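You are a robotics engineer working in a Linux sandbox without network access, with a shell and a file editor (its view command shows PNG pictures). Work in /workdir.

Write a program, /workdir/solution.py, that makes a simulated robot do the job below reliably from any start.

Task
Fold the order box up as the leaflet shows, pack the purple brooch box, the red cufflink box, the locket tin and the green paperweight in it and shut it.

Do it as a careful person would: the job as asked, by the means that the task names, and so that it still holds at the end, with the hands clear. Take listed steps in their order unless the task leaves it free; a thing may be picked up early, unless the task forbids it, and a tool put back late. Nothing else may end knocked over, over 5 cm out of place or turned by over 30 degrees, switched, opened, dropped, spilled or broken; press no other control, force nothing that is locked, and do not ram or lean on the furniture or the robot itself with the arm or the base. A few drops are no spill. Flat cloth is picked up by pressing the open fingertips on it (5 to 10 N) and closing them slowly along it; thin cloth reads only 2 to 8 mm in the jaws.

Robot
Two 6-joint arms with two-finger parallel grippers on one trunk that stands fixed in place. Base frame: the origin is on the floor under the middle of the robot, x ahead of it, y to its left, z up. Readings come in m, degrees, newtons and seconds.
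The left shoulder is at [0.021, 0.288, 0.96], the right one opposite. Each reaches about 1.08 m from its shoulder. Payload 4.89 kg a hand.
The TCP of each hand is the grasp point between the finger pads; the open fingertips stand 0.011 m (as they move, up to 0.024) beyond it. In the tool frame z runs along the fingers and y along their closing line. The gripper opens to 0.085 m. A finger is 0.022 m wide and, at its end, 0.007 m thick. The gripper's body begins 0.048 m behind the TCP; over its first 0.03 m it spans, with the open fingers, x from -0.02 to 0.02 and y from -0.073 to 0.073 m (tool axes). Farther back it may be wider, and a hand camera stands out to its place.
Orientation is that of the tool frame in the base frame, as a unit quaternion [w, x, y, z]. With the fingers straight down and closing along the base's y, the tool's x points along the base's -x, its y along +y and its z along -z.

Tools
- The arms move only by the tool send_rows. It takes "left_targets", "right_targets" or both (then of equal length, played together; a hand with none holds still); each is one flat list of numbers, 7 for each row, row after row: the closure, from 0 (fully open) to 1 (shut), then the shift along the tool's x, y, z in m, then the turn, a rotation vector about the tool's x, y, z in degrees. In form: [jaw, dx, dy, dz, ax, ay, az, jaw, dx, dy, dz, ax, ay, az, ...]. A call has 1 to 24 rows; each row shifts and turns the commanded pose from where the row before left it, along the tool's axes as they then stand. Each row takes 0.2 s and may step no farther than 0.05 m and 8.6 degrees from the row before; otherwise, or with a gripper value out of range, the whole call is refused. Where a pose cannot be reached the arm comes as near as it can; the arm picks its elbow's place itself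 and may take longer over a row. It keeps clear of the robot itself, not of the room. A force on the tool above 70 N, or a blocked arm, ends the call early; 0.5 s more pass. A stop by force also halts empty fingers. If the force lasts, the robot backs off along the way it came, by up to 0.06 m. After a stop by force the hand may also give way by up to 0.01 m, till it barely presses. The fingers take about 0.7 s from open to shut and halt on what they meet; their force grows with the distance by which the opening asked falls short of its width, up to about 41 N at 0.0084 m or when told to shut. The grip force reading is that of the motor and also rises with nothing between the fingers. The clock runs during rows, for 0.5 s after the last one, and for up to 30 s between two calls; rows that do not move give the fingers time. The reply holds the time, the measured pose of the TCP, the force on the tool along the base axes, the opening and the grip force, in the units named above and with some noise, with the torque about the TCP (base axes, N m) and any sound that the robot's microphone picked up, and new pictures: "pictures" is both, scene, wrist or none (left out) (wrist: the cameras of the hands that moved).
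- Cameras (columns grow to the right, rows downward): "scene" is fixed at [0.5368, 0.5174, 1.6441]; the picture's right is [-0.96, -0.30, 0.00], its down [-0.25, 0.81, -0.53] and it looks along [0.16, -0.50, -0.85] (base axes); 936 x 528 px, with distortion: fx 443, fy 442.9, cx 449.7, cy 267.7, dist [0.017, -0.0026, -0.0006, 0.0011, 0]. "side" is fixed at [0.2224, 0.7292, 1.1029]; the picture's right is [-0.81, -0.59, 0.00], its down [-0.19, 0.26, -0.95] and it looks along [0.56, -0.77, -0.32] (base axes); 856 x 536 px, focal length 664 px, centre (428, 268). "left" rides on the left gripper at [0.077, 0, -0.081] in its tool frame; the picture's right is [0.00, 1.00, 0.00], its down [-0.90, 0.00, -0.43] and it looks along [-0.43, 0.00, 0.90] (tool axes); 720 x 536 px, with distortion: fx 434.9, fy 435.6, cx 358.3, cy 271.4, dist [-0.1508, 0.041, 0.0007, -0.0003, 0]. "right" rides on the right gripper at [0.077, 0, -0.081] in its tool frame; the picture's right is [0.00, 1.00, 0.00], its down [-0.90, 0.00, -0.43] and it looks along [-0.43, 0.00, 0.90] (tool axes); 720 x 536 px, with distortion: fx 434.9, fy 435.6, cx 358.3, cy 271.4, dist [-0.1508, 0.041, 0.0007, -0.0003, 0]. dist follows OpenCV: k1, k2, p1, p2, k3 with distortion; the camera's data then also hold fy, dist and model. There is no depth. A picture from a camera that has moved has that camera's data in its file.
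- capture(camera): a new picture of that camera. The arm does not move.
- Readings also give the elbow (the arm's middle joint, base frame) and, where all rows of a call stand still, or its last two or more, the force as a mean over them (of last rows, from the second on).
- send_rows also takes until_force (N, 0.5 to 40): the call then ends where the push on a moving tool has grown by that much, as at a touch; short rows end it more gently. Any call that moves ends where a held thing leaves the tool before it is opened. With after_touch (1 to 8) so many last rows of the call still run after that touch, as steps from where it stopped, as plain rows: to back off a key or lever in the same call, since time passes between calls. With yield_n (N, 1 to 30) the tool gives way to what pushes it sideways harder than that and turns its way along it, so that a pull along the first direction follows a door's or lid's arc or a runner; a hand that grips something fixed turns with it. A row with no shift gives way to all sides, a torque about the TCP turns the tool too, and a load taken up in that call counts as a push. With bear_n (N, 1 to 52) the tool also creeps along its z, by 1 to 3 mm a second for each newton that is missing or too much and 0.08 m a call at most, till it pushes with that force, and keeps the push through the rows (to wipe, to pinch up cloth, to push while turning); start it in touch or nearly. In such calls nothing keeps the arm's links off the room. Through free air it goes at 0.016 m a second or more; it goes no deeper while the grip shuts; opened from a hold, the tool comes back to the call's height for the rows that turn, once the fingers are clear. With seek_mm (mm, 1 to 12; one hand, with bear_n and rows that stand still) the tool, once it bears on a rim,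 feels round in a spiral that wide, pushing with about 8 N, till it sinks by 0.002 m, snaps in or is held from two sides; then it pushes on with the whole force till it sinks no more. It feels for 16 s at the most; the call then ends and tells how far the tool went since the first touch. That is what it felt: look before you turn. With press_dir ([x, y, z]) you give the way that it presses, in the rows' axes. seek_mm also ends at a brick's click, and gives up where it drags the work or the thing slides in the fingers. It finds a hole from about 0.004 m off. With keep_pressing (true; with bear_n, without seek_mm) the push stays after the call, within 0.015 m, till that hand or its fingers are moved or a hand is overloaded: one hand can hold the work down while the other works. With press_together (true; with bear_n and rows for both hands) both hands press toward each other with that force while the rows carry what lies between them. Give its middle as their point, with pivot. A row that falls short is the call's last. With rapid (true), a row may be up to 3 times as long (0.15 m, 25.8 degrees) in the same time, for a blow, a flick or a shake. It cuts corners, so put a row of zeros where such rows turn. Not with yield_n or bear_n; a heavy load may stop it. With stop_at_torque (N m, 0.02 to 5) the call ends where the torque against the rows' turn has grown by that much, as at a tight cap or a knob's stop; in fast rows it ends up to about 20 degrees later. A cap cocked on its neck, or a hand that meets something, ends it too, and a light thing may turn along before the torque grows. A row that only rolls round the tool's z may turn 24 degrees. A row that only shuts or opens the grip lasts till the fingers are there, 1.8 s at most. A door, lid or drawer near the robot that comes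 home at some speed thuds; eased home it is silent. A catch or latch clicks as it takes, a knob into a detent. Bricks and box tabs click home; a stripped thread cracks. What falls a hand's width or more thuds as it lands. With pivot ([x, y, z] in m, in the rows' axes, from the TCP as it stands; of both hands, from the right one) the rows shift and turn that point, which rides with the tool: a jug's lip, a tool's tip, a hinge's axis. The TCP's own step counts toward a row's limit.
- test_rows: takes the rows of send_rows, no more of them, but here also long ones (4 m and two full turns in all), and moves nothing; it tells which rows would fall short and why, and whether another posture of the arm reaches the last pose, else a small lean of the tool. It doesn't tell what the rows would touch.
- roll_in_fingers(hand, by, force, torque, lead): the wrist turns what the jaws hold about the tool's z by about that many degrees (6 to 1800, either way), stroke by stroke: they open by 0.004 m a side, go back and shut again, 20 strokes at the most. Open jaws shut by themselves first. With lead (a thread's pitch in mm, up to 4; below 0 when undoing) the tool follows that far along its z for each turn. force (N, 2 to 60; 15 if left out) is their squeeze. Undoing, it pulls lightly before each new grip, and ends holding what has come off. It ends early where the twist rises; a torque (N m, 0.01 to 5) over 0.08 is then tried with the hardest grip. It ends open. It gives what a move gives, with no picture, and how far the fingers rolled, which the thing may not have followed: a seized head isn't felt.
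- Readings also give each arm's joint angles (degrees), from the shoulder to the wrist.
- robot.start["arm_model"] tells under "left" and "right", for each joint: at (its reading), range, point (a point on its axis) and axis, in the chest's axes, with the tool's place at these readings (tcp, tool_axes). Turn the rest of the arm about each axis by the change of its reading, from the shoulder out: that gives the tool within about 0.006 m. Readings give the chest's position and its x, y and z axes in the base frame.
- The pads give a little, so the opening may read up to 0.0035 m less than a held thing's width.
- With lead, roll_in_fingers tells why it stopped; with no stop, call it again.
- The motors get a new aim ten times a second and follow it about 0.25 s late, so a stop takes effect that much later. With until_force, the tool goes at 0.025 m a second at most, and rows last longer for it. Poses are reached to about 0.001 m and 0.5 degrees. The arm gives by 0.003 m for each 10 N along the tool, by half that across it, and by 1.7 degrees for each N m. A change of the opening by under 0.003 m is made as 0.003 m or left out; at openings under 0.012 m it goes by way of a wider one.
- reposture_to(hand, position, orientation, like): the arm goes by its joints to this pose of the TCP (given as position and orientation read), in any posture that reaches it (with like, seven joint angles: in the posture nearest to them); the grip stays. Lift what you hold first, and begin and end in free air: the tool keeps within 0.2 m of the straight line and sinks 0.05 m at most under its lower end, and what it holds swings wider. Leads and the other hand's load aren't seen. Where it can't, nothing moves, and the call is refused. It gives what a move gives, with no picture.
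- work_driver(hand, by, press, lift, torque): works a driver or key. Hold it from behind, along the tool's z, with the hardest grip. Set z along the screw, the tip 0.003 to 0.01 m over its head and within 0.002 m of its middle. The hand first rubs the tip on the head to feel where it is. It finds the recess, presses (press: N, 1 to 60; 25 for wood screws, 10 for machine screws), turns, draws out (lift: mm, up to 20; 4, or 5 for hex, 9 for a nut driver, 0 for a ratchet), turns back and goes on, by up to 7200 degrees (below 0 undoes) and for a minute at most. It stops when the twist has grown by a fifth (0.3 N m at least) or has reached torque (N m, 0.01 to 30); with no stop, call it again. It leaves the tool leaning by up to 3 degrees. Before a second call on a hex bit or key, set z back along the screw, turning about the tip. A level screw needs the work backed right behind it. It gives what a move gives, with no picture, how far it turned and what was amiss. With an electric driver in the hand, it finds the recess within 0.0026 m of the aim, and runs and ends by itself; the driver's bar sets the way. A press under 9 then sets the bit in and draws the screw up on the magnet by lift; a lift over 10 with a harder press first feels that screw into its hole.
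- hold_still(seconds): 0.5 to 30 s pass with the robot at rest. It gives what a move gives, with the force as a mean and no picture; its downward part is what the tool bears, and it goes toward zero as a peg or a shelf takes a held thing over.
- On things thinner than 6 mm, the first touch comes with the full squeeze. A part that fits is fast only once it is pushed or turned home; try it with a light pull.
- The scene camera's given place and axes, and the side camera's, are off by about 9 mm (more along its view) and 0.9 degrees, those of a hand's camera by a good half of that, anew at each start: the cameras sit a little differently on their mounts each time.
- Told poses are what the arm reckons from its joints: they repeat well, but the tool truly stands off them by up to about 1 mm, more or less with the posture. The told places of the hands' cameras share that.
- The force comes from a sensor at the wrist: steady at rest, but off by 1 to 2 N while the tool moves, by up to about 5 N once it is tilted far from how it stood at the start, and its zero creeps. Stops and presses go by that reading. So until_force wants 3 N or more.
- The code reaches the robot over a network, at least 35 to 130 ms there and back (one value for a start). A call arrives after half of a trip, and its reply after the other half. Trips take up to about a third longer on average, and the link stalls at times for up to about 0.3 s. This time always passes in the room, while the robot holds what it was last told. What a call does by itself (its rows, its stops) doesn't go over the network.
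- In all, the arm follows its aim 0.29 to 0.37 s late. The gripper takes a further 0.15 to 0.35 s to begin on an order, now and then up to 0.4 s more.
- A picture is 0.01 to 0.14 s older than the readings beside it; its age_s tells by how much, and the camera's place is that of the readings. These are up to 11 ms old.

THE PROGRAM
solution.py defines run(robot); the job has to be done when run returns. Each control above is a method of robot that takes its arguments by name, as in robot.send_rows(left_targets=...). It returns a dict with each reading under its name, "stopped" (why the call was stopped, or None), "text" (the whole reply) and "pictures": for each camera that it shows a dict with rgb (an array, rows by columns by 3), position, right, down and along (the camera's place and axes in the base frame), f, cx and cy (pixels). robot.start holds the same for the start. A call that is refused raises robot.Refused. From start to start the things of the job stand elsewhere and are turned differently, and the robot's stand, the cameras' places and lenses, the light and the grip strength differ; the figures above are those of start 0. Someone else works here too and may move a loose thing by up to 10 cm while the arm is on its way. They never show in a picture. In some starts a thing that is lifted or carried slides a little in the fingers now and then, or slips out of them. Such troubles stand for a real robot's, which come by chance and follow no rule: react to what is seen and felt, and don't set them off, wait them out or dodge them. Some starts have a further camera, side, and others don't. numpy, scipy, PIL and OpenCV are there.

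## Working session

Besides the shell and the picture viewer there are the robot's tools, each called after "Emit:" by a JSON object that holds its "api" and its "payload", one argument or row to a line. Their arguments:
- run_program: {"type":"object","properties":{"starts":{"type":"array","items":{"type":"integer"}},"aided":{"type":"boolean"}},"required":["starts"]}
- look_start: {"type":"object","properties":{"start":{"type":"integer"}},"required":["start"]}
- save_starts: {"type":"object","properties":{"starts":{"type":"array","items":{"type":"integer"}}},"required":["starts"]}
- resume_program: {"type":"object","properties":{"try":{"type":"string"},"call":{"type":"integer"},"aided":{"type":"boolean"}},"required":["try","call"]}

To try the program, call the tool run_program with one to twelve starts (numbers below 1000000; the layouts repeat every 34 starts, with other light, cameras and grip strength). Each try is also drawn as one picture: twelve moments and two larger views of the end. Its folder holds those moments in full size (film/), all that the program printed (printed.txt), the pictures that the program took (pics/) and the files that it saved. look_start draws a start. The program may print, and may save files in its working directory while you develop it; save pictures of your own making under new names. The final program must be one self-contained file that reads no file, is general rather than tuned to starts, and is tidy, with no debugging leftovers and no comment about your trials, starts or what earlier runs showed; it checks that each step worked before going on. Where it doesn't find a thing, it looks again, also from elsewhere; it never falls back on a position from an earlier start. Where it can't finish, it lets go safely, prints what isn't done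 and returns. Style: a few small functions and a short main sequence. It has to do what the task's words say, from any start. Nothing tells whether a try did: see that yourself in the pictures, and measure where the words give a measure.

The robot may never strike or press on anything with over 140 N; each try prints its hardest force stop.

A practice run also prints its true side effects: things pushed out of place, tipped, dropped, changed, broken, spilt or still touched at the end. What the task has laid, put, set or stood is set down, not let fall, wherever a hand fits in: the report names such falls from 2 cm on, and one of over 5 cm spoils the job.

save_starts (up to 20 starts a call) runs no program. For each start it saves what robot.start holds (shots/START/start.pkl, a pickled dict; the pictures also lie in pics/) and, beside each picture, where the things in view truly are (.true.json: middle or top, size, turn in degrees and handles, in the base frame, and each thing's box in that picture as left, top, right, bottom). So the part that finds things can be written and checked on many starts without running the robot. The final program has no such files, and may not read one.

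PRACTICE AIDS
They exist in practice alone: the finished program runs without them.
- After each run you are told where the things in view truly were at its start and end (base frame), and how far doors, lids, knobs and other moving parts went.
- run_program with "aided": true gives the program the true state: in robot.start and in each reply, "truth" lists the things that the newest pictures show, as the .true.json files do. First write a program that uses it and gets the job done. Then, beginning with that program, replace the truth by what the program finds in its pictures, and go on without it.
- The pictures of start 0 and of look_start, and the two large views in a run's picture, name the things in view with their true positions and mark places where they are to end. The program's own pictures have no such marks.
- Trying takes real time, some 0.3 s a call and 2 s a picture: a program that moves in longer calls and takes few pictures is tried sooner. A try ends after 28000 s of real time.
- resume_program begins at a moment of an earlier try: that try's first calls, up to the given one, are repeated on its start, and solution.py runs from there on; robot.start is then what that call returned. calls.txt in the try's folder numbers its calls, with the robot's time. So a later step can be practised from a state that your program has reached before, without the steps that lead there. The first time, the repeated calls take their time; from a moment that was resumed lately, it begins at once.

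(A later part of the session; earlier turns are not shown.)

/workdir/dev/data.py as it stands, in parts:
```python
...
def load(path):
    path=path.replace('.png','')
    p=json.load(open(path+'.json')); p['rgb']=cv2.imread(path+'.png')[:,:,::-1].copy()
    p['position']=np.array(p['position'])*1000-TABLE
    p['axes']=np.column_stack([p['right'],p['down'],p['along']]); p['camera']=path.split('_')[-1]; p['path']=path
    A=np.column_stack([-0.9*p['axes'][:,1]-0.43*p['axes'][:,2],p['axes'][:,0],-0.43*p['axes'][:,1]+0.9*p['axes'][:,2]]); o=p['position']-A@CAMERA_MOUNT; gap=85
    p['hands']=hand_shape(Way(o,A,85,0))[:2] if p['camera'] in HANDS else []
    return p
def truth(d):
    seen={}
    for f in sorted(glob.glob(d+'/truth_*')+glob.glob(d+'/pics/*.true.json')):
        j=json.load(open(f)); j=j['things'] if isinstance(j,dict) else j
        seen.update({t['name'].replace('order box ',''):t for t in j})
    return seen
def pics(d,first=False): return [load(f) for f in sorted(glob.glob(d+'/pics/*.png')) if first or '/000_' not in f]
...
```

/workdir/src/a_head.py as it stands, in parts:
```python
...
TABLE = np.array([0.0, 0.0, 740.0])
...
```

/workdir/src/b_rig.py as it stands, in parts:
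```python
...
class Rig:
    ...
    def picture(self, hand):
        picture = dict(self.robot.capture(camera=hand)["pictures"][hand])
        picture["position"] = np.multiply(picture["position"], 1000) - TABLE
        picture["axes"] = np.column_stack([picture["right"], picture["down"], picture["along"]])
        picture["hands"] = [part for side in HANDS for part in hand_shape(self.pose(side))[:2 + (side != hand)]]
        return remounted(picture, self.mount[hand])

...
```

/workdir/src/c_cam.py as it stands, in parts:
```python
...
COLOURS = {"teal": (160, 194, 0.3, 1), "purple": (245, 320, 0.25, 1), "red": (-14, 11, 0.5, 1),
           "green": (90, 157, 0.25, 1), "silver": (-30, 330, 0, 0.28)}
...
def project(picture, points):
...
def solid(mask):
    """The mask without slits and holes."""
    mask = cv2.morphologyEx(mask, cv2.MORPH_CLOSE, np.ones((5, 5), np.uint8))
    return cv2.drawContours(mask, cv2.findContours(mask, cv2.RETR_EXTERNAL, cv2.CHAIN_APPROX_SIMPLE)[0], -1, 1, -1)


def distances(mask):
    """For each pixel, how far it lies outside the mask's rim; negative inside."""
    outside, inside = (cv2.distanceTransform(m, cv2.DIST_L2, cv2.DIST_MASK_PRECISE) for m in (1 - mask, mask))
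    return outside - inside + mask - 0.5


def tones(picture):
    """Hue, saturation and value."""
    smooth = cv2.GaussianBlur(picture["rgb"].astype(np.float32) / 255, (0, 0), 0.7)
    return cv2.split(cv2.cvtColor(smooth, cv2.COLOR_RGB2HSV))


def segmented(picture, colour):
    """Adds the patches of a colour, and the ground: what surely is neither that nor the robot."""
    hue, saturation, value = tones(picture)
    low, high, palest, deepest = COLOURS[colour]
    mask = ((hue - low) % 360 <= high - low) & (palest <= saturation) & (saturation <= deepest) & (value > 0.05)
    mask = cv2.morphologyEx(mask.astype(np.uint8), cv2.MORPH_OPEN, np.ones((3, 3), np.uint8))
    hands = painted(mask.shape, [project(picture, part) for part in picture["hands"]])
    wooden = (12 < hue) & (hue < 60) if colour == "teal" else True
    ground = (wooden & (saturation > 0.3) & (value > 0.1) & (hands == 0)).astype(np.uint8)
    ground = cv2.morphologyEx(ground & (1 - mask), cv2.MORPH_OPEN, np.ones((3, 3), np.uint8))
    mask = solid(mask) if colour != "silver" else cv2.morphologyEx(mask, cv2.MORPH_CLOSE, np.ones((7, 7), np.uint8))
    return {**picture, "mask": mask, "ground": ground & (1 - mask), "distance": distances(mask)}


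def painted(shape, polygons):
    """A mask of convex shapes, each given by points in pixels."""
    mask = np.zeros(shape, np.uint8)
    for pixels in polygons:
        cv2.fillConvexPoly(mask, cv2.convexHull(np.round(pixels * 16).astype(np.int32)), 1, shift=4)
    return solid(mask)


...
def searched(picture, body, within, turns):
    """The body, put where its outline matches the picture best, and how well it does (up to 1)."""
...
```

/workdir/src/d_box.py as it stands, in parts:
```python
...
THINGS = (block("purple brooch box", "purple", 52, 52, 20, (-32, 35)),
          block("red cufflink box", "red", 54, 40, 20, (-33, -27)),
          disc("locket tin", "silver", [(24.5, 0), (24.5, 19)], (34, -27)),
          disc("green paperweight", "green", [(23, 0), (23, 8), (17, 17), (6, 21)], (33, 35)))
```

View /tmp/s.png

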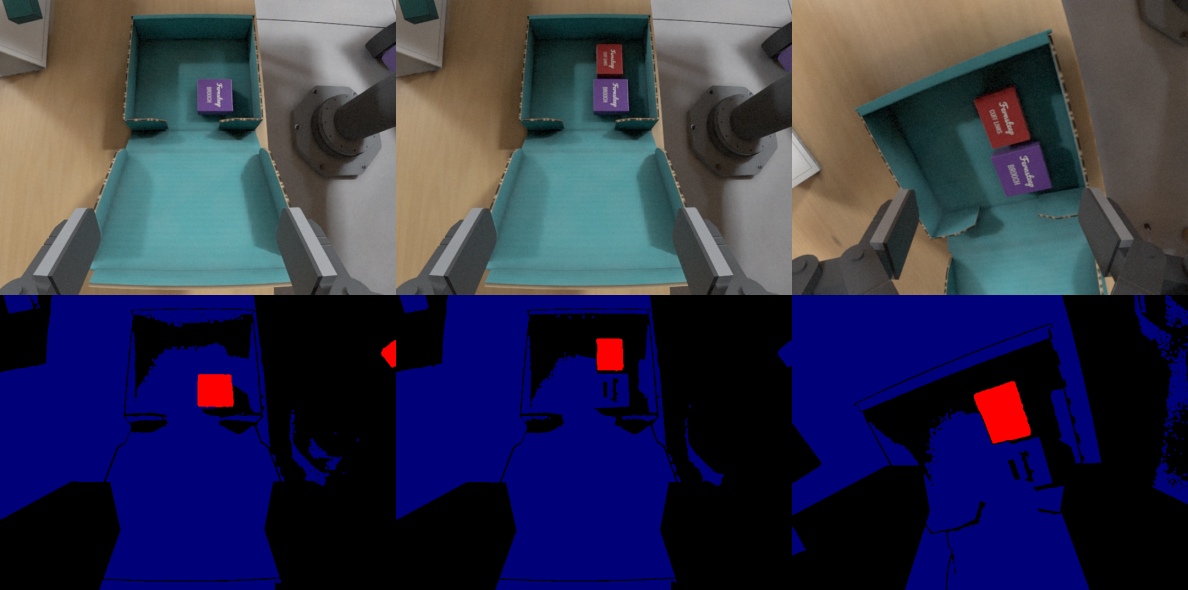

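```bash
cd /workdir && python3 - <<'E'
p='src/c_cam.py'; s=open(p).read()
old=s[s.index('def segmented('):s.index('def painted(')]
new='''def segmented(picture, colour):
    """Adds the patches of a colour, and the ground: what surely lies beside them and doesn't hide them."""
    hue, saturation, value = tones(picture)
    low, high, palest, deepest = COLOURS[colour]
    mask = ((hue - low) % 360 <= high - low) & (palest <= saturation) & (saturation <= deepest) & (value > 0.05)
    mask = cv2.morphologyEx(mask.astype(np.uint8), cv2.MORPH_OPEN, np.ones((3, 3), np.uint8))
    mask = solid(mask) if colour != "silver" else cv2.morphologyEx(mask, cv2.MORPH_CLOSE, np.ones((7, 7), np.uint8))
    ground = 1 - (mask | painted(mask.shape, [project(picture, part) for part in picture["hands"]]))
    if colour == "teal":
        wood = (12 < hue) & (hue < 60) & (saturation > 0.3) & (value > 0.1)
        ground &= cv2.morphologyEx(wood.astype(np.uint8), cv2.MORPH_OPEN, np.ones((3, 3), np.uint8))
    return {**picture, "mask": mask, "ground": ground, "distance": distances(mask)}


'''
s=s.replace(old,new); open(p,'w').write(s)
E
cat > /tmp/t.py <<'E'
import sys; sys.path.insert(0,'/workdir/dev')
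from data import *
import collections
good=collections.defaultdict(list); bad=[]; miss=[]
for d in sorted(glob.glob('/workdir/runs/03[23]_*'))+['/workdir/runs/039_start56','/workdir/runs/039_start36']:
    T=truth(d); L=pickle.load(open('/workdir/dev/layouts.pkl','rb'))[int(d.split('start')[1])%34]['T']
    for p in [p for p in pics(d) if p['camera']=='right'][-3:]:
        for th in THINGS:
            t=np.multiply(L[th.name]['centre'],1000)-TABLE; q=segmented(p,th.colour); f,sc=searched(q,th,500,th.turns); px=project(p,t)
            vis=30<px[0]<690 and 30<px[1]<300
            if np.hypot(f.x-t[0],f.y-t[1])<18: good[th.colour].append(sc) if vis else None
            else: bad.append((round(sc,2),th.colour,p['path'][14:],vis))
for k,v in good.items(): print(k,len(v),np.percentile(v,[0,10,50]).round(2))
print(sorted(bad)[::-1][:8],[b for b in bad if b[3]])
E
time python3 /tmp/t.py
```

```text
red 21 [0.47 0.65 0.85]
silver 18 [0.53 0.62 0.77]
green 24 [0.48 0.55 0.76]
purple 18 [0.43 0.48 0.82]
[(0.69, 'red', '032_start62/pics/030_right', np.True_), (0.59, 'silver', '032_start62/pics/028_right', np.True_), (0.58, 'silver', '039_start36/pics/053_right', np.False_), (0.55, 'silver', '032_start51/pics/004_right', np.False_), (0.52, 'silver', '039_start36/pics/055_right', np.False_), (0.52, 'silver', '033_start86/pics/022_right', np.True_), (0.52, 'silver', '033_start65/pics/017_right', np.False_), (0.51, 'silver', '039_start36/pics/037_right', np.False_)] [(0.59, 'silver', '032_start62/pics/028_right', np.True_), (0.69, 'red', '032_start62/pics/030_right', np.True_), (0.52, 'silver', '033_start86/pics/022_right', np.True_), (0.51, 'silver', '033_start86/pics/023_right', np.True_)]
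real	0m33.840s
user	0m28.592s
sys	0m2.476s
```

```bash
cd /workdir; ls; ls src dev runs | head -100; wc -l src/*; cat src/a_head.py src/b_rig.py
```

```text
__pycache__
dev
pics
runs
shots
solution.py
src
start0
dev:
base0.py
chain.py
data.py
ex1.py
ex2.py
ex3.py
ex4.py
ex5.py
ex6.py
ex7.py
geo.py
kin.py
lay.py
layouts.pkl
lg
mk
mk.sh
mock.py
mv0.py
mv1.py
mv2.py
ov.py
poses.npy
r_body.py
r_drag.py
r_survey.py
r_x.py
sheet.py
spy.py
st.py
tr.py
view.py
vis0.py

runs:
003_start0
004_start0
005_start11
006_start11
007_start0
008_start0
009_start0
010_start0
011_start0
012_start0
013_start0
014_start0
015_start0
016_start0
017_start0
018_start0
018_start13
019_start0
020_start0
021_start0
022_start0
023_start0
024_start0
025_start0
026_start0
027_start0
028_start0
029_start0
030_start0
031_start0
032_start35
032_start36
032_start41
032_start43
032_start45
032_start47
032_start49
032_start51
032_start52
032_start56
032_start57
032_start62
033_start46
033_start65
033_start86
034_start65
035_start34
036_start34
037_start34
038_start34
039_start34
039_start36
039_start45
039_start56
040_start45
041_start45

src:
a_head.py
b_rig.py
c_cam.py
d_box.py
e_look.py
e_place.py
  122 src/a_head.py
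  102 src/b_rig.py
  123 src/c_cam.py
  106 src/d_box.py
   93 src/e_look.py
   80 src/e_place.py
  210 src/f_fold.py
   99 src/g_pack.py
   59 src/h_shut.py
   24 src/y_main.py
 1018 total
"""Folds the order box, packs the four things in it and shuts it.

Lengths are in mm and heights count from the table top. In the box's frame u runs across
the blank, away from the robot, and v along it, from the front wall to the lid.
"""
import re
from collections import namedtuple
from dataclasses import dataclass, field, replace

import cv2
import numpy as np
from scipy.ndimage import map_coordinates
from scipy.optimize import least_squares
from scipy.spatial.transform import Rotation

HANDS = ("left", "right")
UP = np.array([0.0, 0.0, 1.0])
TABLE = np.array([0.0, 0.0, 740.0])
SHOULDER = {"left": np.array([60.0, 420.0, 220.0]), "right": np.array([60.0, -420.0, 220.0])}
CAMERA_MOUNT = np.array([77.0, 0.0, -81.0])
SIGHT = np.array([-0.29, 0.0, 0.96])


class Trouble(Exception):
    """A move was stopped, or something is not as it has to be."""


# ---------------------------------------------------------------- geometry

Way = namedtuple("Way", "point axes gap step")


def heading(degrees):
    return np.array([np.cos(np.radians(degrees)), np.sin(np.radians(degrees))])


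def turn(axis, degrees):
    return cv2.Rodrigues(np.radians(np.multiply(axis, degrees, dtype=float)))[0]


def leaning(degrees, toward):
    return turn((*heading(toward + 90), 0), degrees)


def wrapped(degrees, period=360):
    return (degrees + period / 2) % period - period / 2


def finger_length(gap):
    """How far the fingertips stand beyond the TCP at this opening."""
    return np.sqrt(57.2 ** 2 - (gap / 2 - 5.7) ** 2) - 32.7


def hand_shape(way):
    """The corners of convex shapes round the two fingers and the gripper's body."""
    tip = finger_length(way.gap) + 5
    finger = np.array([(x, way.gap / 2 + y, z) for x in (-15, 15) for y, z in ((-5, -50), (-5, tip), (14, tip), (40, -25))])
    body = np.array([(x, y, z) for x in (-35, 35) for y in (-50, 50) for z in (-50, -200)])
    return [way.point + part @ way.axes.T for part in (finger, finger * (1, -1, 1), body)]


@dataclass
class Frame:
    """A level frame on the table."""
    x: float
    y: float
    yaw: float

    @property
    def axes(self):
        return turn(UP, self.yaw)

    def at(self, x, y, yaw, **changes):
        return replace(self, x=x, y=y, yaw=yaw, **changes)

    def __call__(self, u, v, z=0):
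        return self.axes @ (u, v, z) + (self.x, self.y, 0)

    def local(self, point):
        return (point - self(0, 0)) @ self.axes

    def tool(self, roll=0, lean=0, toward=-90):
        """Fingers down, closing along v at roll 0, the hand leaning toward a heading."""
        return self.axes @ leaning(lean, toward) @ turn(UP, roll) @ np.diag([-1, 1, -1])

    def way(self, u, v, z, axes, gap=0, step=45, spot=(0, 0)):
        """The pose that puts a spot of the fingertips (off their middle along the tool's x, y) at u, v, z."""
        return Way(self(u, v, z) - axes @ (*spot, finger_length(gap)), axes, gap, step)

    def off(self, other):
        """How far apart the two frames are within 150 mm of their origins."""
        return np.hypot(self.x - other.x, self.y - other.y) + 2.6 * abs(wrapped(self.yaw - other.yaw))


BASE = Frame(0, 0, 0)
PARK = {"left": BASE.way(600, 520, 220, BASE.tool(0)), "right": BASE.way(620, -330, 200, BASE.tool(90))}


def reach(hand, way):
    """By how much upper arm and forearm, 817 mm together, get to the wrist with some bend left."""
    fingers = way.axes[:, 2]
    wrist = way.point - 242 * fingers - SHOULDER[hand]
    swing = np.arctan2(wrist[1], wrist[0]) + np.arcsin(134 / np.hypot(*wrist[:2])) * np.sign(SHOULDER[hand][1])
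    plane = np.array([(np.cos(swing), np.sin(swing), 0), UP])
    out, up = plane @ fingers
    return 810 - np.linalg.norm(plane @ wrist - 100 * np.array([-up, out]) / np.hypot(out, up))


def first(choices, trouble):
    for choice in choices:
        return choice
    raise Trouble(trouble)


def viewpoint(hand, target, axes, distance, gap=85):
    """A pose in reach, leaning as little as may be, from which the camera sees the target clear of the fingers."""
    homeward = np.degrees(np.arctan2(*(SHOULDER[hand] - target)[1::-1]))
    leaned = (leaning(lean, homeward) @ axes for lean in range(0, 50, 6))
    ways = (Way(target - axes @ (distance * SIGHT + CAMERA_MOUNT), axes, gap, 45) for axes in leaned)
    return first((way for way in ways if reach(hand, way) > 10), "a view is out of reach")


# ---------------------------------------------------------------- the robot

class Rig:
    """Moves the hands through lists of poses and takes pictures."""

    def __init__(self, robot):
        self.robot = robot
        self.reply = robot.hold_still(seconds=0.5)
        self.aim = {hand: self.pose(hand) for hand in HANDS}
        self.mount = {hand: np.zeros(6) for hand in HANDS}

    def pose(self, hand):
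        w, x, y, z = self.reply[hand + "_orientation"]
        point = np.multiply(self.reply[hand + "_position"], 1000) - TABLE
        return Way(point, Rotation.from_quat([x, y, z, w]).as_matrix(), self.gap(hand), 45)

    def gap(self, hand):
        return float(np.clip(self.reply[hand + "_finger_gap"] * 1000, 0, 85))

    def tip(self, hand):
        pose = self.pose(hand)
        return pose.point + pose.axes[:, 2] * finger_length(pose.gap)

    def force(self, hand):
        return np.array(self.reply.get(hand + "_mean force", self.reply[hand + "_force"]))

    def wait(self, seconds):
        self.reply = self.robot.hold_still(seconds=seconds)

    def picture(self, hand):
        picture = dict(self.robot.capture(camera=hand)["pictures"][hand])
        picture["position"] = np.multiply(picture["position"], 1000) - TABLE
        picture["axes"] = np.column_stack([picture["right"], picture["down"], picture["along"]])
        picture["hands"] = [part for side in HANDS for part in hand_shape(self.pose(side))[:2 + (side != hand)]]
        return remounted(picture, self.mount[hand])

    def raised(self, hand, height=80):
        """The hand's aim, lifted straight up until the fingertips are at this height."""
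        aim = self.aim[hand]
        tip = aim.point[2] + aim.axes[2, 2] * finger_length(aim.gap)
        return aim._replace(point=aim.point + UP * max(0, height - tip), step=45)

    def divided(self, hand, ways):
        """One pose for each row on the straight lines through these poses."""
        last, rows = self.aim[hand], []
        for way in ways:
            shift = way.point - last.point
            spin = Rotation.from_matrix(last.axes.T @ way.axes).as_rotvec(degrees=True)
            roll = np.diff([np.degrees(np.arctan2(*-axes[1::-1, 0])) for axes in (last.axes, way.axes)])[0]
            if abs(roll) > 120 and roll * spin[2] > 0:  # the wrist can't turn the camera through straight ahead
                spin *= 1 - 360 / np.linalg.norm(spin)
            count = int(np.ceil(max(1, np.linalg.norm(shift) / way.step - 1e-6, np.linalg.norm(spin) / 8.4)))
            rows += [Way(last.point + shift * k / count, last.axes @ turn(spin, k / count), way.gap, 49)
                     for k in range(1, count + 1)]
            last = way
        return rows

    def targets(self, hand, rows):
        numbers = []
        for row in rows:
            last, self.aim[hand] = self.aim[hand], row
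            numbers += [1 - row.gap / 85, *(row.point - last.point) @ last.axes / 1000,
                        *Rotation.from_matrix(last.axes.T @ row.axes).as_rotvec(degrees=True)]
        return [float(number) for number in numbers]

    def move(self, left=(), right=(), carrying=False, **options):
        """Plays the poses; tells whether a touch asked for with until_force ended them."""
        plan = {hand: ways for hand, ways in zip(HANDS, (left, right)) if len(ways)}
        for _ in range(20):
            plan = {hand: self.divided(hand, ways) for hand, ways in plan.items()}
            length = max(map(len, plan.values()))
            plan = {hand: rows + rows[-1:] * (length - len(rows)) for hand, rows in plan.items()}
            rows = {hand + "_targets": self.targets(hand, plan[hand][:24]) for hand in plan}
            self.reply = self.robot.send_rows(pictures="none", **rows, **options)
            stop, done = self.reply["stopped"] or "", 24
            if "out of reach" in self.reply["text"]:
                stop = stop or "a pose is out of reach"
            if stop:  # it resets what both hands were told, also a hand's push on the card
                plan = {hand: plan.get(hand, [self.aim[hand]] * length) for hand in HANDS}
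                self.aim = {hand: self.pose(hand)._replace(gap=self.aim[hand].gap) for hand in HANDS}
                if "left the tool" in stop and not carrying:
                    done = int(re.search(r"row (\d+)", stop).group(1)) - 1
                elif "until_force" in options and "limit" not in stop and "reach" not in stop:
                    return True
                else:
                    raise Trouble(stop)
            if done >= length:
                return False
            plan = {hand: rows[done:] for hand, rows in plan.items()}
        raise Trouble("the move does not come to its end")

    def go(self, hand, *ways, **options):
        return self.move(**{hand: ways}, **options)

    def travel(self, **goals):
        """Lifts the hands clear of the walls and takes each to its pose."""
        plan = {hand: [self.raised(hand), way] for hand, way in goals.items()
                if np.linalg.norm(way.point - self.aim[hand].point) > 12 or not np.allclose(way.axes, self.aim[hand].axes, atol=0.05)}
        if plan:
            self.move(**plan)
```

```bash
cd /workdir; cat src/c_cam.py src/d_box.py
```

```text
# ---------------------------------------------------------------- pictures

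COLOURS = {"teal": (160, 194, 0.3, 1), "purple": (245, 320, 0.25, 1), "red": (-14, 11, 0.5, 1),
           "green": (90, 157, 0.25, 1), "silver": (-30, 330, 0, 0.28)}


def remounted(picture, error):
    """The picture with its camera shifted (mm) and turned (degrees) along its own axes."""
    axes = picture["axes"]
    return {**picture, "position": picture["position"] + axes @ error[:3], "axes": axes @ turn(error[3:], 1)}


def project(picture, points):
    x, y, depth = np.moveaxis((points - picture["position"]) @ picture["axes"], -1, 0)
    x, y = (np.clip(c / np.maximum(depth, 1), -3, 3) for c in (x, y))
    k1, k2, p1, p2, k3 = picture.get("dist", np.zeros(5))
    r2 = np.minimum(x * x + y * y, 2)
    gain = 1 + r2 * (k1 + r2 * (k2 + r2 * k3))
    column = x * gain + 2 * p1 * x * y + p2 * (r2 + 2 * x * x)
    row = y * gain + 2 * p2 * x * y + p1 * (r2 + 2 * y * y)
    return np.stack([picture["f"] * column + picture["cx"], picture.get("fy", picture["f"]) * row + picture["cy"]], -1)


def sample(image, pixels, outside=0):
    return map_coordinates(image, [pixels[..., 1], pixels[..., 0]], output=float, order=1, cval=outside)


def grown(mask, pixels):
    return cv2.dilate(mask, cv2.getStructuringElement(cv2.MORPH_ELLIPSE, (2 * pixels + 1,) * 2))


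def solid(mask):
    """The mask without slits and holes."""
    mask = cv2.morphologyEx(mask, cv2.MORPH_CLOSE, np.ones((5, 5), np.uint8))
    return cv2.drawContours(mask, cv2.findContours(mask, cv2.RETR_EXTERNAL, cv2.CHAIN_APPROX_SIMPLE)[0], -1, 1, -1)


def distances(mask):
    """For each pixel, how far it lies outside the mask's rim; negative inside."""
    outside, inside = (cv2.distanceTransform(m, cv2.DIST_L2, cv2.DIST_MASK_PRECISE) for m in (1 - mask, mask))
    return outside - inside + mask - 0.5


def tones(picture):
    """Hue, saturation and value."""
    smooth = cv2.GaussianBlur(picture["rgb"].astype(np.float32) / 255, (0, 0), 0.7)
    return cv2.split(cv2.cvtColor(smooth, cv2.COLOR_RGB2HSV))


def segmented(picture, colour):
    """Adds the patches of a colour, and the ground: what surely lies beside them and doesn't hide them."""
    hue, saturation, value = tones(picture)
    low, high, palest, deepest = COLOURS[colour]
    mask = ((hue - low) % 360 <= high - low) & (palest <= saturation) & (saturation <= deepest) & (value > 0.05)
    mask = cv2.morphologyEx(mask.astype(np.uint8), cv2.MORPH_OPEN, np.ones((3, 3), np.uint8))
    mask = solid(mask) if colour != "silver" else cv2.morphologyEx(mask, cv2.MORPH_CLOSE, np.ones((7, 7), np.uint8))
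    ground = 1 - (mask | painted(mask.shape, [project(picture, part) for part in picture["hands"]]))
    if colour == "teal":
        wood = (12 < hue) & (hue < 60) & (saturation > 0.3) & (value > 0.1)
        ground &= cv2.morphologyEx(wood.astype(np.uint8), cv2.MORPH_OPEN, np.ones((3, 3), np.uint8))
    return {**picture, "mask": mask, "ground": ground, "distance": distances(mask)}


def painted(shape, polygons):
    """A mask of convex shapes, each given by points in pixels."""
    mask = np.zeros(shape, np.uint8)
    for pixels in polygons:
        cv2.fillConvexPoly(mask, cv2.convexHull(np.round(pixels * 16).astype(np.int32)), 1, shift=4)
    return solid(mask)


def silhouette(picture, body):
    return painted(picture["mask"].shape, [project(picture, part) for part in body.parts(picture["position"])])


def misfit(picture, body):
    """Pixels that speak against the body being as given, for each one that speaks for it."""
    inside = silhouette(picture, body)
    band = cv2.dilate(inside, np.ones((41, 41), np.uint8)) - inside
    return (np.sum(inside & picture["ground"]) + np.sum(band & picture["mask"]) + 50) / (np.sum(inside & picture["mask"]) + 1)


def from_above(picture, image, xs, ys, z=0):
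    """An image in the picture's pixels, laid on a level grid: rows along y, columns along x."""
    return sample(image, project(picture, np.dstack(np.broadcast_arrays(xs, ys[:, None], z)))).astype(np.float32)


def searched(picture, body, within, turns):
    """The body, put where its outline matches the picture best, and how well it does (up to 1)."""
    eye, cell, cells = picture["position"], body.cell, body.size // body.cell
    grid = np.arange(-cells - within // cell, cells + within // cell + 1) * cell
    evidence = from_above(picture, picture["mask"] - picture["ground"].astype(float), body.x + grid, body.y + grid, body.top)
    best = 0, body
    for yaw in body.yaw + np.array(turns):
        rays = [part - eye for part in body.at(body.x, body.y, yaw).parts(eye)]
        shadows = [(eye + ray * (body.top - eye[2]) / ray[:, 2:] - body(0, 0))[:, :2] / cell + cells for ray in rays]
        inside = painted((2 * cells + 1,) * 2, shadows)
        band = grown(inside, 8) - inside
        pattern = (inside / inside.sum() - band / band.sum()).astype(np.float32) / 2
        _, score, _, (column, row) = cv2.minMaxLoc(cv2.matchTemplate(evidence, pattern, cv2.TM_CCORR))
        if score > best[0]:
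            best = score, body.at(body.x + grid[column + cells], body.y + grid[row + cells], yaw)
    return best[1], best[0]


def fitted(views, values, spread):
    """The values for which the outlines in views(values), pairs of picture and body, lie on the patches' rims."""
    def pixels(values):
        return [(picture, body, project(picture, np.vstack(body.parts(picture["position"]))))
                for picture, body in views(values)]

    def errors(values):
        return np.concatenate([sample(picture["distance"], points[rim]) - 0.6
                               for (picture, _, points), rim in zip(pixels(values), rims)] + [3 * (values - start) / spread])

    start = values
    for scale in (6, 2, 1):
        rims = [(sample(distances(silhouette(picture, body)), points, -9) > -1.3)
                & (sample(grown(picture["ground"], 3 + scale), points) > 0.5) for picture, body, points in pixels(values)]
        values = least_squares(errors, values, loss="cauchy", f_scale=scale, x_scale=spread, ftol=1e-3, max_nfev=20).x
    return values


# ---------------------------------------------------------------- the box and the things

def densely(corners, step=6):
    corners = np.array(corners, float)
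    points = np.vstack([np.linspace(a, b, int(np.linalg.norm(b - a) / step) + 1, endpoint=False)
                        for a, b in zip(corners, np.roll(corners, -1, 0))])
    return np.column_stack([points, np.zeros(len(points))])


def blank_panels():
    """For each panel of the flat blank: its parent, a point on its crease, the way out from there, its outline."""
    def across(*half):
        return densely(half + tuple((-u, v) for u, v in half[::-1]))

    panels = {
        "floor": (None, (0, 0), (0, 1), across((94.5, -86.6), (94.5, 86.6))),
        "front": ("floor", (0, -86.6), (0, -1), across((96, -86.6), (96, -135.5))),
        "rim": ("front", (0, -135.5), (0, -1), across((92.5, -135.5), (92.5, -142.3))),
        "inner": ("rim", (0, -142.3), (0, -1), across((92.3, -142.3), (89, -189.5))),
        "back": ("floor", (0, 86.6), (0, 1), across((95, 86.6), (95, 135.6))),
        "lid": ("back", (0, 135.6), (0, 1), across((90.5, 135.6), (90.5, 298.7))),
        "flap": ("lid", (0, 298.7), (0, 1), across((85, 298.7), (74, 339.7))),
    }
    outlines = {
        "side": [(94.5, -83.2), (144, -83.2), (144, 83.2), (94.5, 83.2)],
        "front ear": [(98.5, -83.2), (142, -83.2), (142, -123), (132.5, -143.4), (98.5, -143.4)],
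        "back ear": [(98.5, 83.2), (142, 83.2), (142, 120.5), (132.5, 140), (98.5, 140)],
        "wing": [(90, 142), (98.5, 144.5), (107.5, 150.8), (115, 159), (124, 173), (131, 187.5), (131, 276.3), (90, 292.3)],
        "tab": [(34, -189.5), (71, -189.5), (66, -192.7), (38, -192.7)],
    }
    for end, s in ENDS.items():
        creases = {"side": ("floor", (s * 94.5, 0), (s, 0)), "wing": ("lid", (s * 90, 0), (s, 0)),
                   "front ear": (end + " side", (0, -83.2), (0, -1)), "back ear": (end + " side", (0, 83.2), (0, 1)),
                   "tab": ("inner", (0, 0), (0, 1))}
        panels.update({f"{end} {name}": (*creases[name], densely(outlines[name]) * (s, 1, 1)) for name in creases})
    return panels


ENDS = {"near": -1, "far": 1}
PANELS = blank_panels()


@dataclass
class Box(Frame):
    """The order box, with the angle that each crease is folded to, and the table's edge and the tray beside it."""
    name, colour = "order box", "teal"
    cell, size, top, turns = 4, 390, 3, range(-180, 180, 6)
    folds: dict = field(default_factory=dict)
    table_edge: float = 0
    tray: np.ndarray = None

    def folded(self, folds):
        return replace(self, folds={**self.folds, **dict(folds)})

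    def parts(self, eye):
        """Each panel's outline on the face that is turned to the eye."""
        placed, parts = {None: (self.axes, self(0, 0, 1.5))}, []
        for name, (parent, crease, out, outline) in PANELS.items():
            axes, origin = placed[parent]
            folded = axes @ turn((out[1], -out[0], 0), self.folds.get(name, 0))
            origin = origin + (axes - folded) @ (*crease, 0)
            placed[name] = folded, origin
            parts.append(outline @ folded.T + origin + 1.5 * folded[:, 2] * np.sign((eye - origin) @ folded[:, 2]))
        return parts


@dataclass
class Thing(Frame):
    """A thing to pack, given by its outlines at some heights over its foot, with its place in the box."""
    name: str
    colour: str
    rings: list
    turns: range
    place: tuple
    foot: float = 12
    cell, size = 2, 70

    @property
    def top(self):
        return self.foot + self.rings[-1][0, 2]

    def width(self, bearing):
        """Its width along a heading of the base frame."""
        return np.ptp(self.rings[0][:, :2] @ heading(bearing - self.yaw))

    def parts(self, eye):
        return [np.vstack(self.rings) @ self.axes.T + self(0, 0, self.foot)]


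def block(name, colour, length, width, height, place):
    outline = densely(np.array([(1, 1), (-1, 1), (-1, -1), (1, -1)]) * (length / 2, width / 2), 3)
    return Thing(*TRAY_SIDE, 0, name, colour, [outline, outline + UP * height], range(0, 180, 10), place)


def disc(name, colour, profile, place):
    circle = np.array([(*heading(angle), 0) for angle in range(0, 360, 6)])
    return Thing(*TRAY_SIDE, 0, name, colour, [circle * radius + UP * z for radius, z in profile], range(1), place)


TRAY_SIDE = (790, -200)
THINGS = (block("purple brooch box", "purple", 52, 52, 20, (-32, 35)),
          block("red cufflink box", "red", 54, 40, 20, (-33, -27)),
          disc("locket tin", "silver", [(24.5, 0), (24.5, 19)], (34, -27)),
          disc("green paperweight", "green", [(23, 0), (23, 8), (17, 17), (6, 21)], (33, 35)))
```

```bash
cd /workdir; cat src/e_look.py src/e_place.py
```

```text
# ---------------------------------------------------------------- looking

def find(rig, hand, body, picture=None):
    """Finds a body roughly: in the picture at hand, else from one place over the table after the other."""
    rows = sorted(range(-400, 401, 200), key=lambda y: abs(y - body.y))
    for y, roll in [(y, roll) for roll in (0, 90) for y in rows[:3]] + [(None, None)]:
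        if picture:
            found, score = searched(segmented(picture, body.colour), body, 500, body.turns)
            if score > 0.6:
                return found, picture
        if y is not None:
            rig.travel(**{hand: viewpoint(hand, BASE(790, y), BASE.tool(roll), 500)})
            picture = rig.picture(hand)
    raise Trouble(f"the {body.name} is not to be seen")


def calibrated(rig):
    """Finds the flat blank, and from it how the hands' cameras sit on their mounts. Also gives the pictures."""
    def views(values):
        mounts = {"left": values[3:9], "right": values[9:]}
        return [(remounted(picture, mounts[hand]), Box(*values[:3])) for hand, picture in taken]

    box = Box(790, 200, 0)
    for _ in range(3):
        rig.travel(**PARK)
        box, _ = find(rig, "left", box)
        taken = []
        for hand, v, axes, distance in (("left", 60, (0,), 430), ("left", -70, (-90,), 300), ("left", 200, (90, 17, 90), 380),
                                        ("right", -70, (90 - box.yaw,), 360), ("right", -70, (-box.yaw,), 330)):
            if hand == "right":
                rig.travel(left=PARK["left"])
            rig.travel(**{hand: viewpoint(hand, box(0, v), box.tool(*axes), distance)})
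            taken.append((hand, segmented(rig.picture(hand), box.colour)))
            if len(taken) == 1:
                box, _ = searched(taken[0][1], box, 200, box.turns)
        values = fitted(views, np.r_[box.x, box.y, box.yaw, np.zeros(12)], np.r_[30, 30, 10, ([5] * 3 + [0.6] * 3) * 2])
        if max(misfit(*view) for view in views(values)) < 0.012:
            rig.mount = {"left": values[3:9], "right": values[9:]}
            return Box(values[0], values[1], wrapped(values[2])), [picture for picture, _ in views(values)]
    raise Trouble("the views of the blank do not agree")


def table_edge(pictures, box):
    """The x at which the table's wood begins."""
    xs, ys, votes = np.arange(box.x, 400, -4), box.y + np.arange(-300, 400, 8), 0
    for picture in pictures:
        beside = (grown(picture["mask"], 20) & picture["ground"]) > 0
        hue, saturation, value = (tone / np.median(tone[beside]) for tone in tones(picture))
        wood = (abs(hue - 1) < 0.3) & (saturation > 0.8) & (value > 0.35)
        votes += from_above(picture, np.where(picture["mask"], 0, 2.0 * wood - 1), xs, ys).sum(0)
    return xs[np.argmax(np.cumsum(votes))]


def tray_rim(things):
    """The outline of the tray, whose corners lie 71 mm beyond the things."""
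    points = np.array([(thing.x, thing.y) for thing in things])
    bearings = np.degrees(np.arctan2(*(points - points.mean(0)).T[::-1]))
    return densely((points + 71 * heading(bearings).T)[np.argsort(bearings)])


def box_in(picture, box, doubtful):
    """The box fitted to a picture, with the angles of the doubtful creases."""
    def posed(values):
        return box.at(*values[:3]).folded(zip(doubtful, values[3:]))

    for name in doubtful:
        expected = box.folds.get(name, 0)
        guesses = [box.folded({name: angle}) for angle in (expected, *range(0, 121, 10))]
        box = min(guesses, key=lambda guess: misfit(picture, guess) + 4e-5 * abs(guess.folds[name] - expected))
    values = np.array([box.x, box.y, box.yaw] + [box.folds[name] for name in doubtful], float)
    return posed(fitted(lambda values: [(picture, posed(values))], values, np.array([10, 10, 3] + [10] * len(doubtful))))


def lookout(box, v):
    """Where the left camera looks at v from: straight above or, once the lid is up, from over the lid."""
    return viewpoint("left", box(0, v), box.tool(90, 37 if "back" in box.folds else 17, 90), 380)


def look(rig, box, v, *doubtful):
    """The box as the left camera sees it."""
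    for _ in range(3):
        rig.travel(left=lookout(box, v))
        picture = segmented(rig.picture("left"), box.colour)
        seen = box_in(picture, box, doubtful)
        if misfit(picture, seen) > 0.03:
            seen = box_in(picture, searched(picture, box, 150, range(-45, 46, 3))[0], doubtful)
        if misfit(picture, seen) <= 0.03:
            return seen
        rig.travel(right=PARK["right"])
        box, _ = find(rig, "left", box)
    raise Trouble("the box does not look as it should")


# ---------------------------------------------------------------- sliding the box

def holding(box, u, v):
    """The right hand over a place at which it is to pin the card, leaning out of the left hand's way."""
    twist = 15 * (v > 100)
    return box.way(u, v, 75, box.tool(90 - twist, 25, -90 - twist), 50)


def aside(box):
    """The right hand, out of the left camera's way."""
    return box.way(0, -220, 110, box.tool(45), 60)


def near_wall(box, z, gap, step=45):
    return box.way(-94.5, 20, z, box.tool(90), gap, step)


def front_wall(box, z, gap, step=45):
    return box.way(0, -83.4, z, box.tool(0), gap, step)


def slack(box):
    """The least margin that the next folds have: in the hands' reach, from the tray and on the table."""
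    inset = box.x - box.table_edge
    margins = [inset - 40, 135 - inset, 3 * (8 - abs(box.yaw))]
    if "front" in box.folds:
        lengths, left, right = [96] * 4, [box.way(151, 192, 90, box.tool(0))], [holding(box, 15, 170)]
    elif "near side" in box.folds:
        lengths, right = [222, 194, 194, 145], [holding(box, 0, -35), box.way(0, -57, 64, box.tool(90))]
        left = [box.way(164, 10, 90, box.tool(0)), on_ear(box, "far front ear", -45, 85), on_ear(box, "far front ear", 30, 20)]
    else:
        lengths, margins, left, right = [185, 185, 185, 135], [], [], [holding(box, 0, -35)]
    u, v, _ = box.local(box.tray).T
    margins.append(min(-v - np.interp(abs(u), (25, 45, 100, 150, 200), lengths + [-200])))
    return min(margins + [reach("left", way) for way in left] + [reach("right", way) for way in right])


def between(box, goal):
    places = np.linspace((box.x, box.y, box.yaw), (goal.x, goal.y, goal.yaw), int(box.off(goal) / 12) + 2)
    return [box.at(*place) for place in places]


def drag(rig, box, goal):
    """Draws the flat blank along under the left fingertips. It follows most of the way."""
    def on_floor(box, z, step=45):
        return box.way(0, 40, z, box.tool(0), 85, step)

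    rig.travel(left=on_floor(box, 60), right=PARK["right"])
    rig.go("left", on_floor(box, 10), on_floor(box, -9, 4), *(on_floor(place, -9) for place in between(box, goal)),
           on_floor(goal, 10, 6), on_floor(goal, 60))
    return goal.at(*(0.3 * box(0, 0) + 0.7 * goal(0, 0))[:2], goal.yaw)


def slide(rig, box, goal):
    """Pinches a standing wall and slides the box along by it."""
    hand, wall = ("right", front_wall) if "front" in box.folds else ("left", near_wall)
    rig.travel(**{**PARK, hand: wall(box, 75, 40)})
    rig.go(hand, wall(box, 18, 40), *[wall(box, 18, 0)] * 4)
    if rig.gap(hand) > 1:
        rig.go(hand, *(wall(place, 18, 0) for place in between(box, goal)))
        box = goal
    rig.go(hand, *[wall(box, 18, 36)] * 4, wall(box, 75, 36))
    rig.travel(right=aside(box))
    return box


def placed(rig, box):
    """The box, brought to a place that suits the next folds unless it lies in one."""
    yaw, move, spare = (0, slide, 8) if "near side" in box.folds else (box.yaw, drag, 25)
    for _ in range(6):
        if slack(box) >= 0:
            return box
        places = (box.at(box.table_edge + inset, y, yaw) for inset in range(110, 30, -10) for y in range(30, 400, 5))
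        goal = max(places, key=lambda place: min(slack(place), spare))
        if slack(box) > slack(goal) - 5:
            return box
        box = look(rig, move(rig, box, goal), 40)
    raise Trouble("the box does not follow the hand")
```

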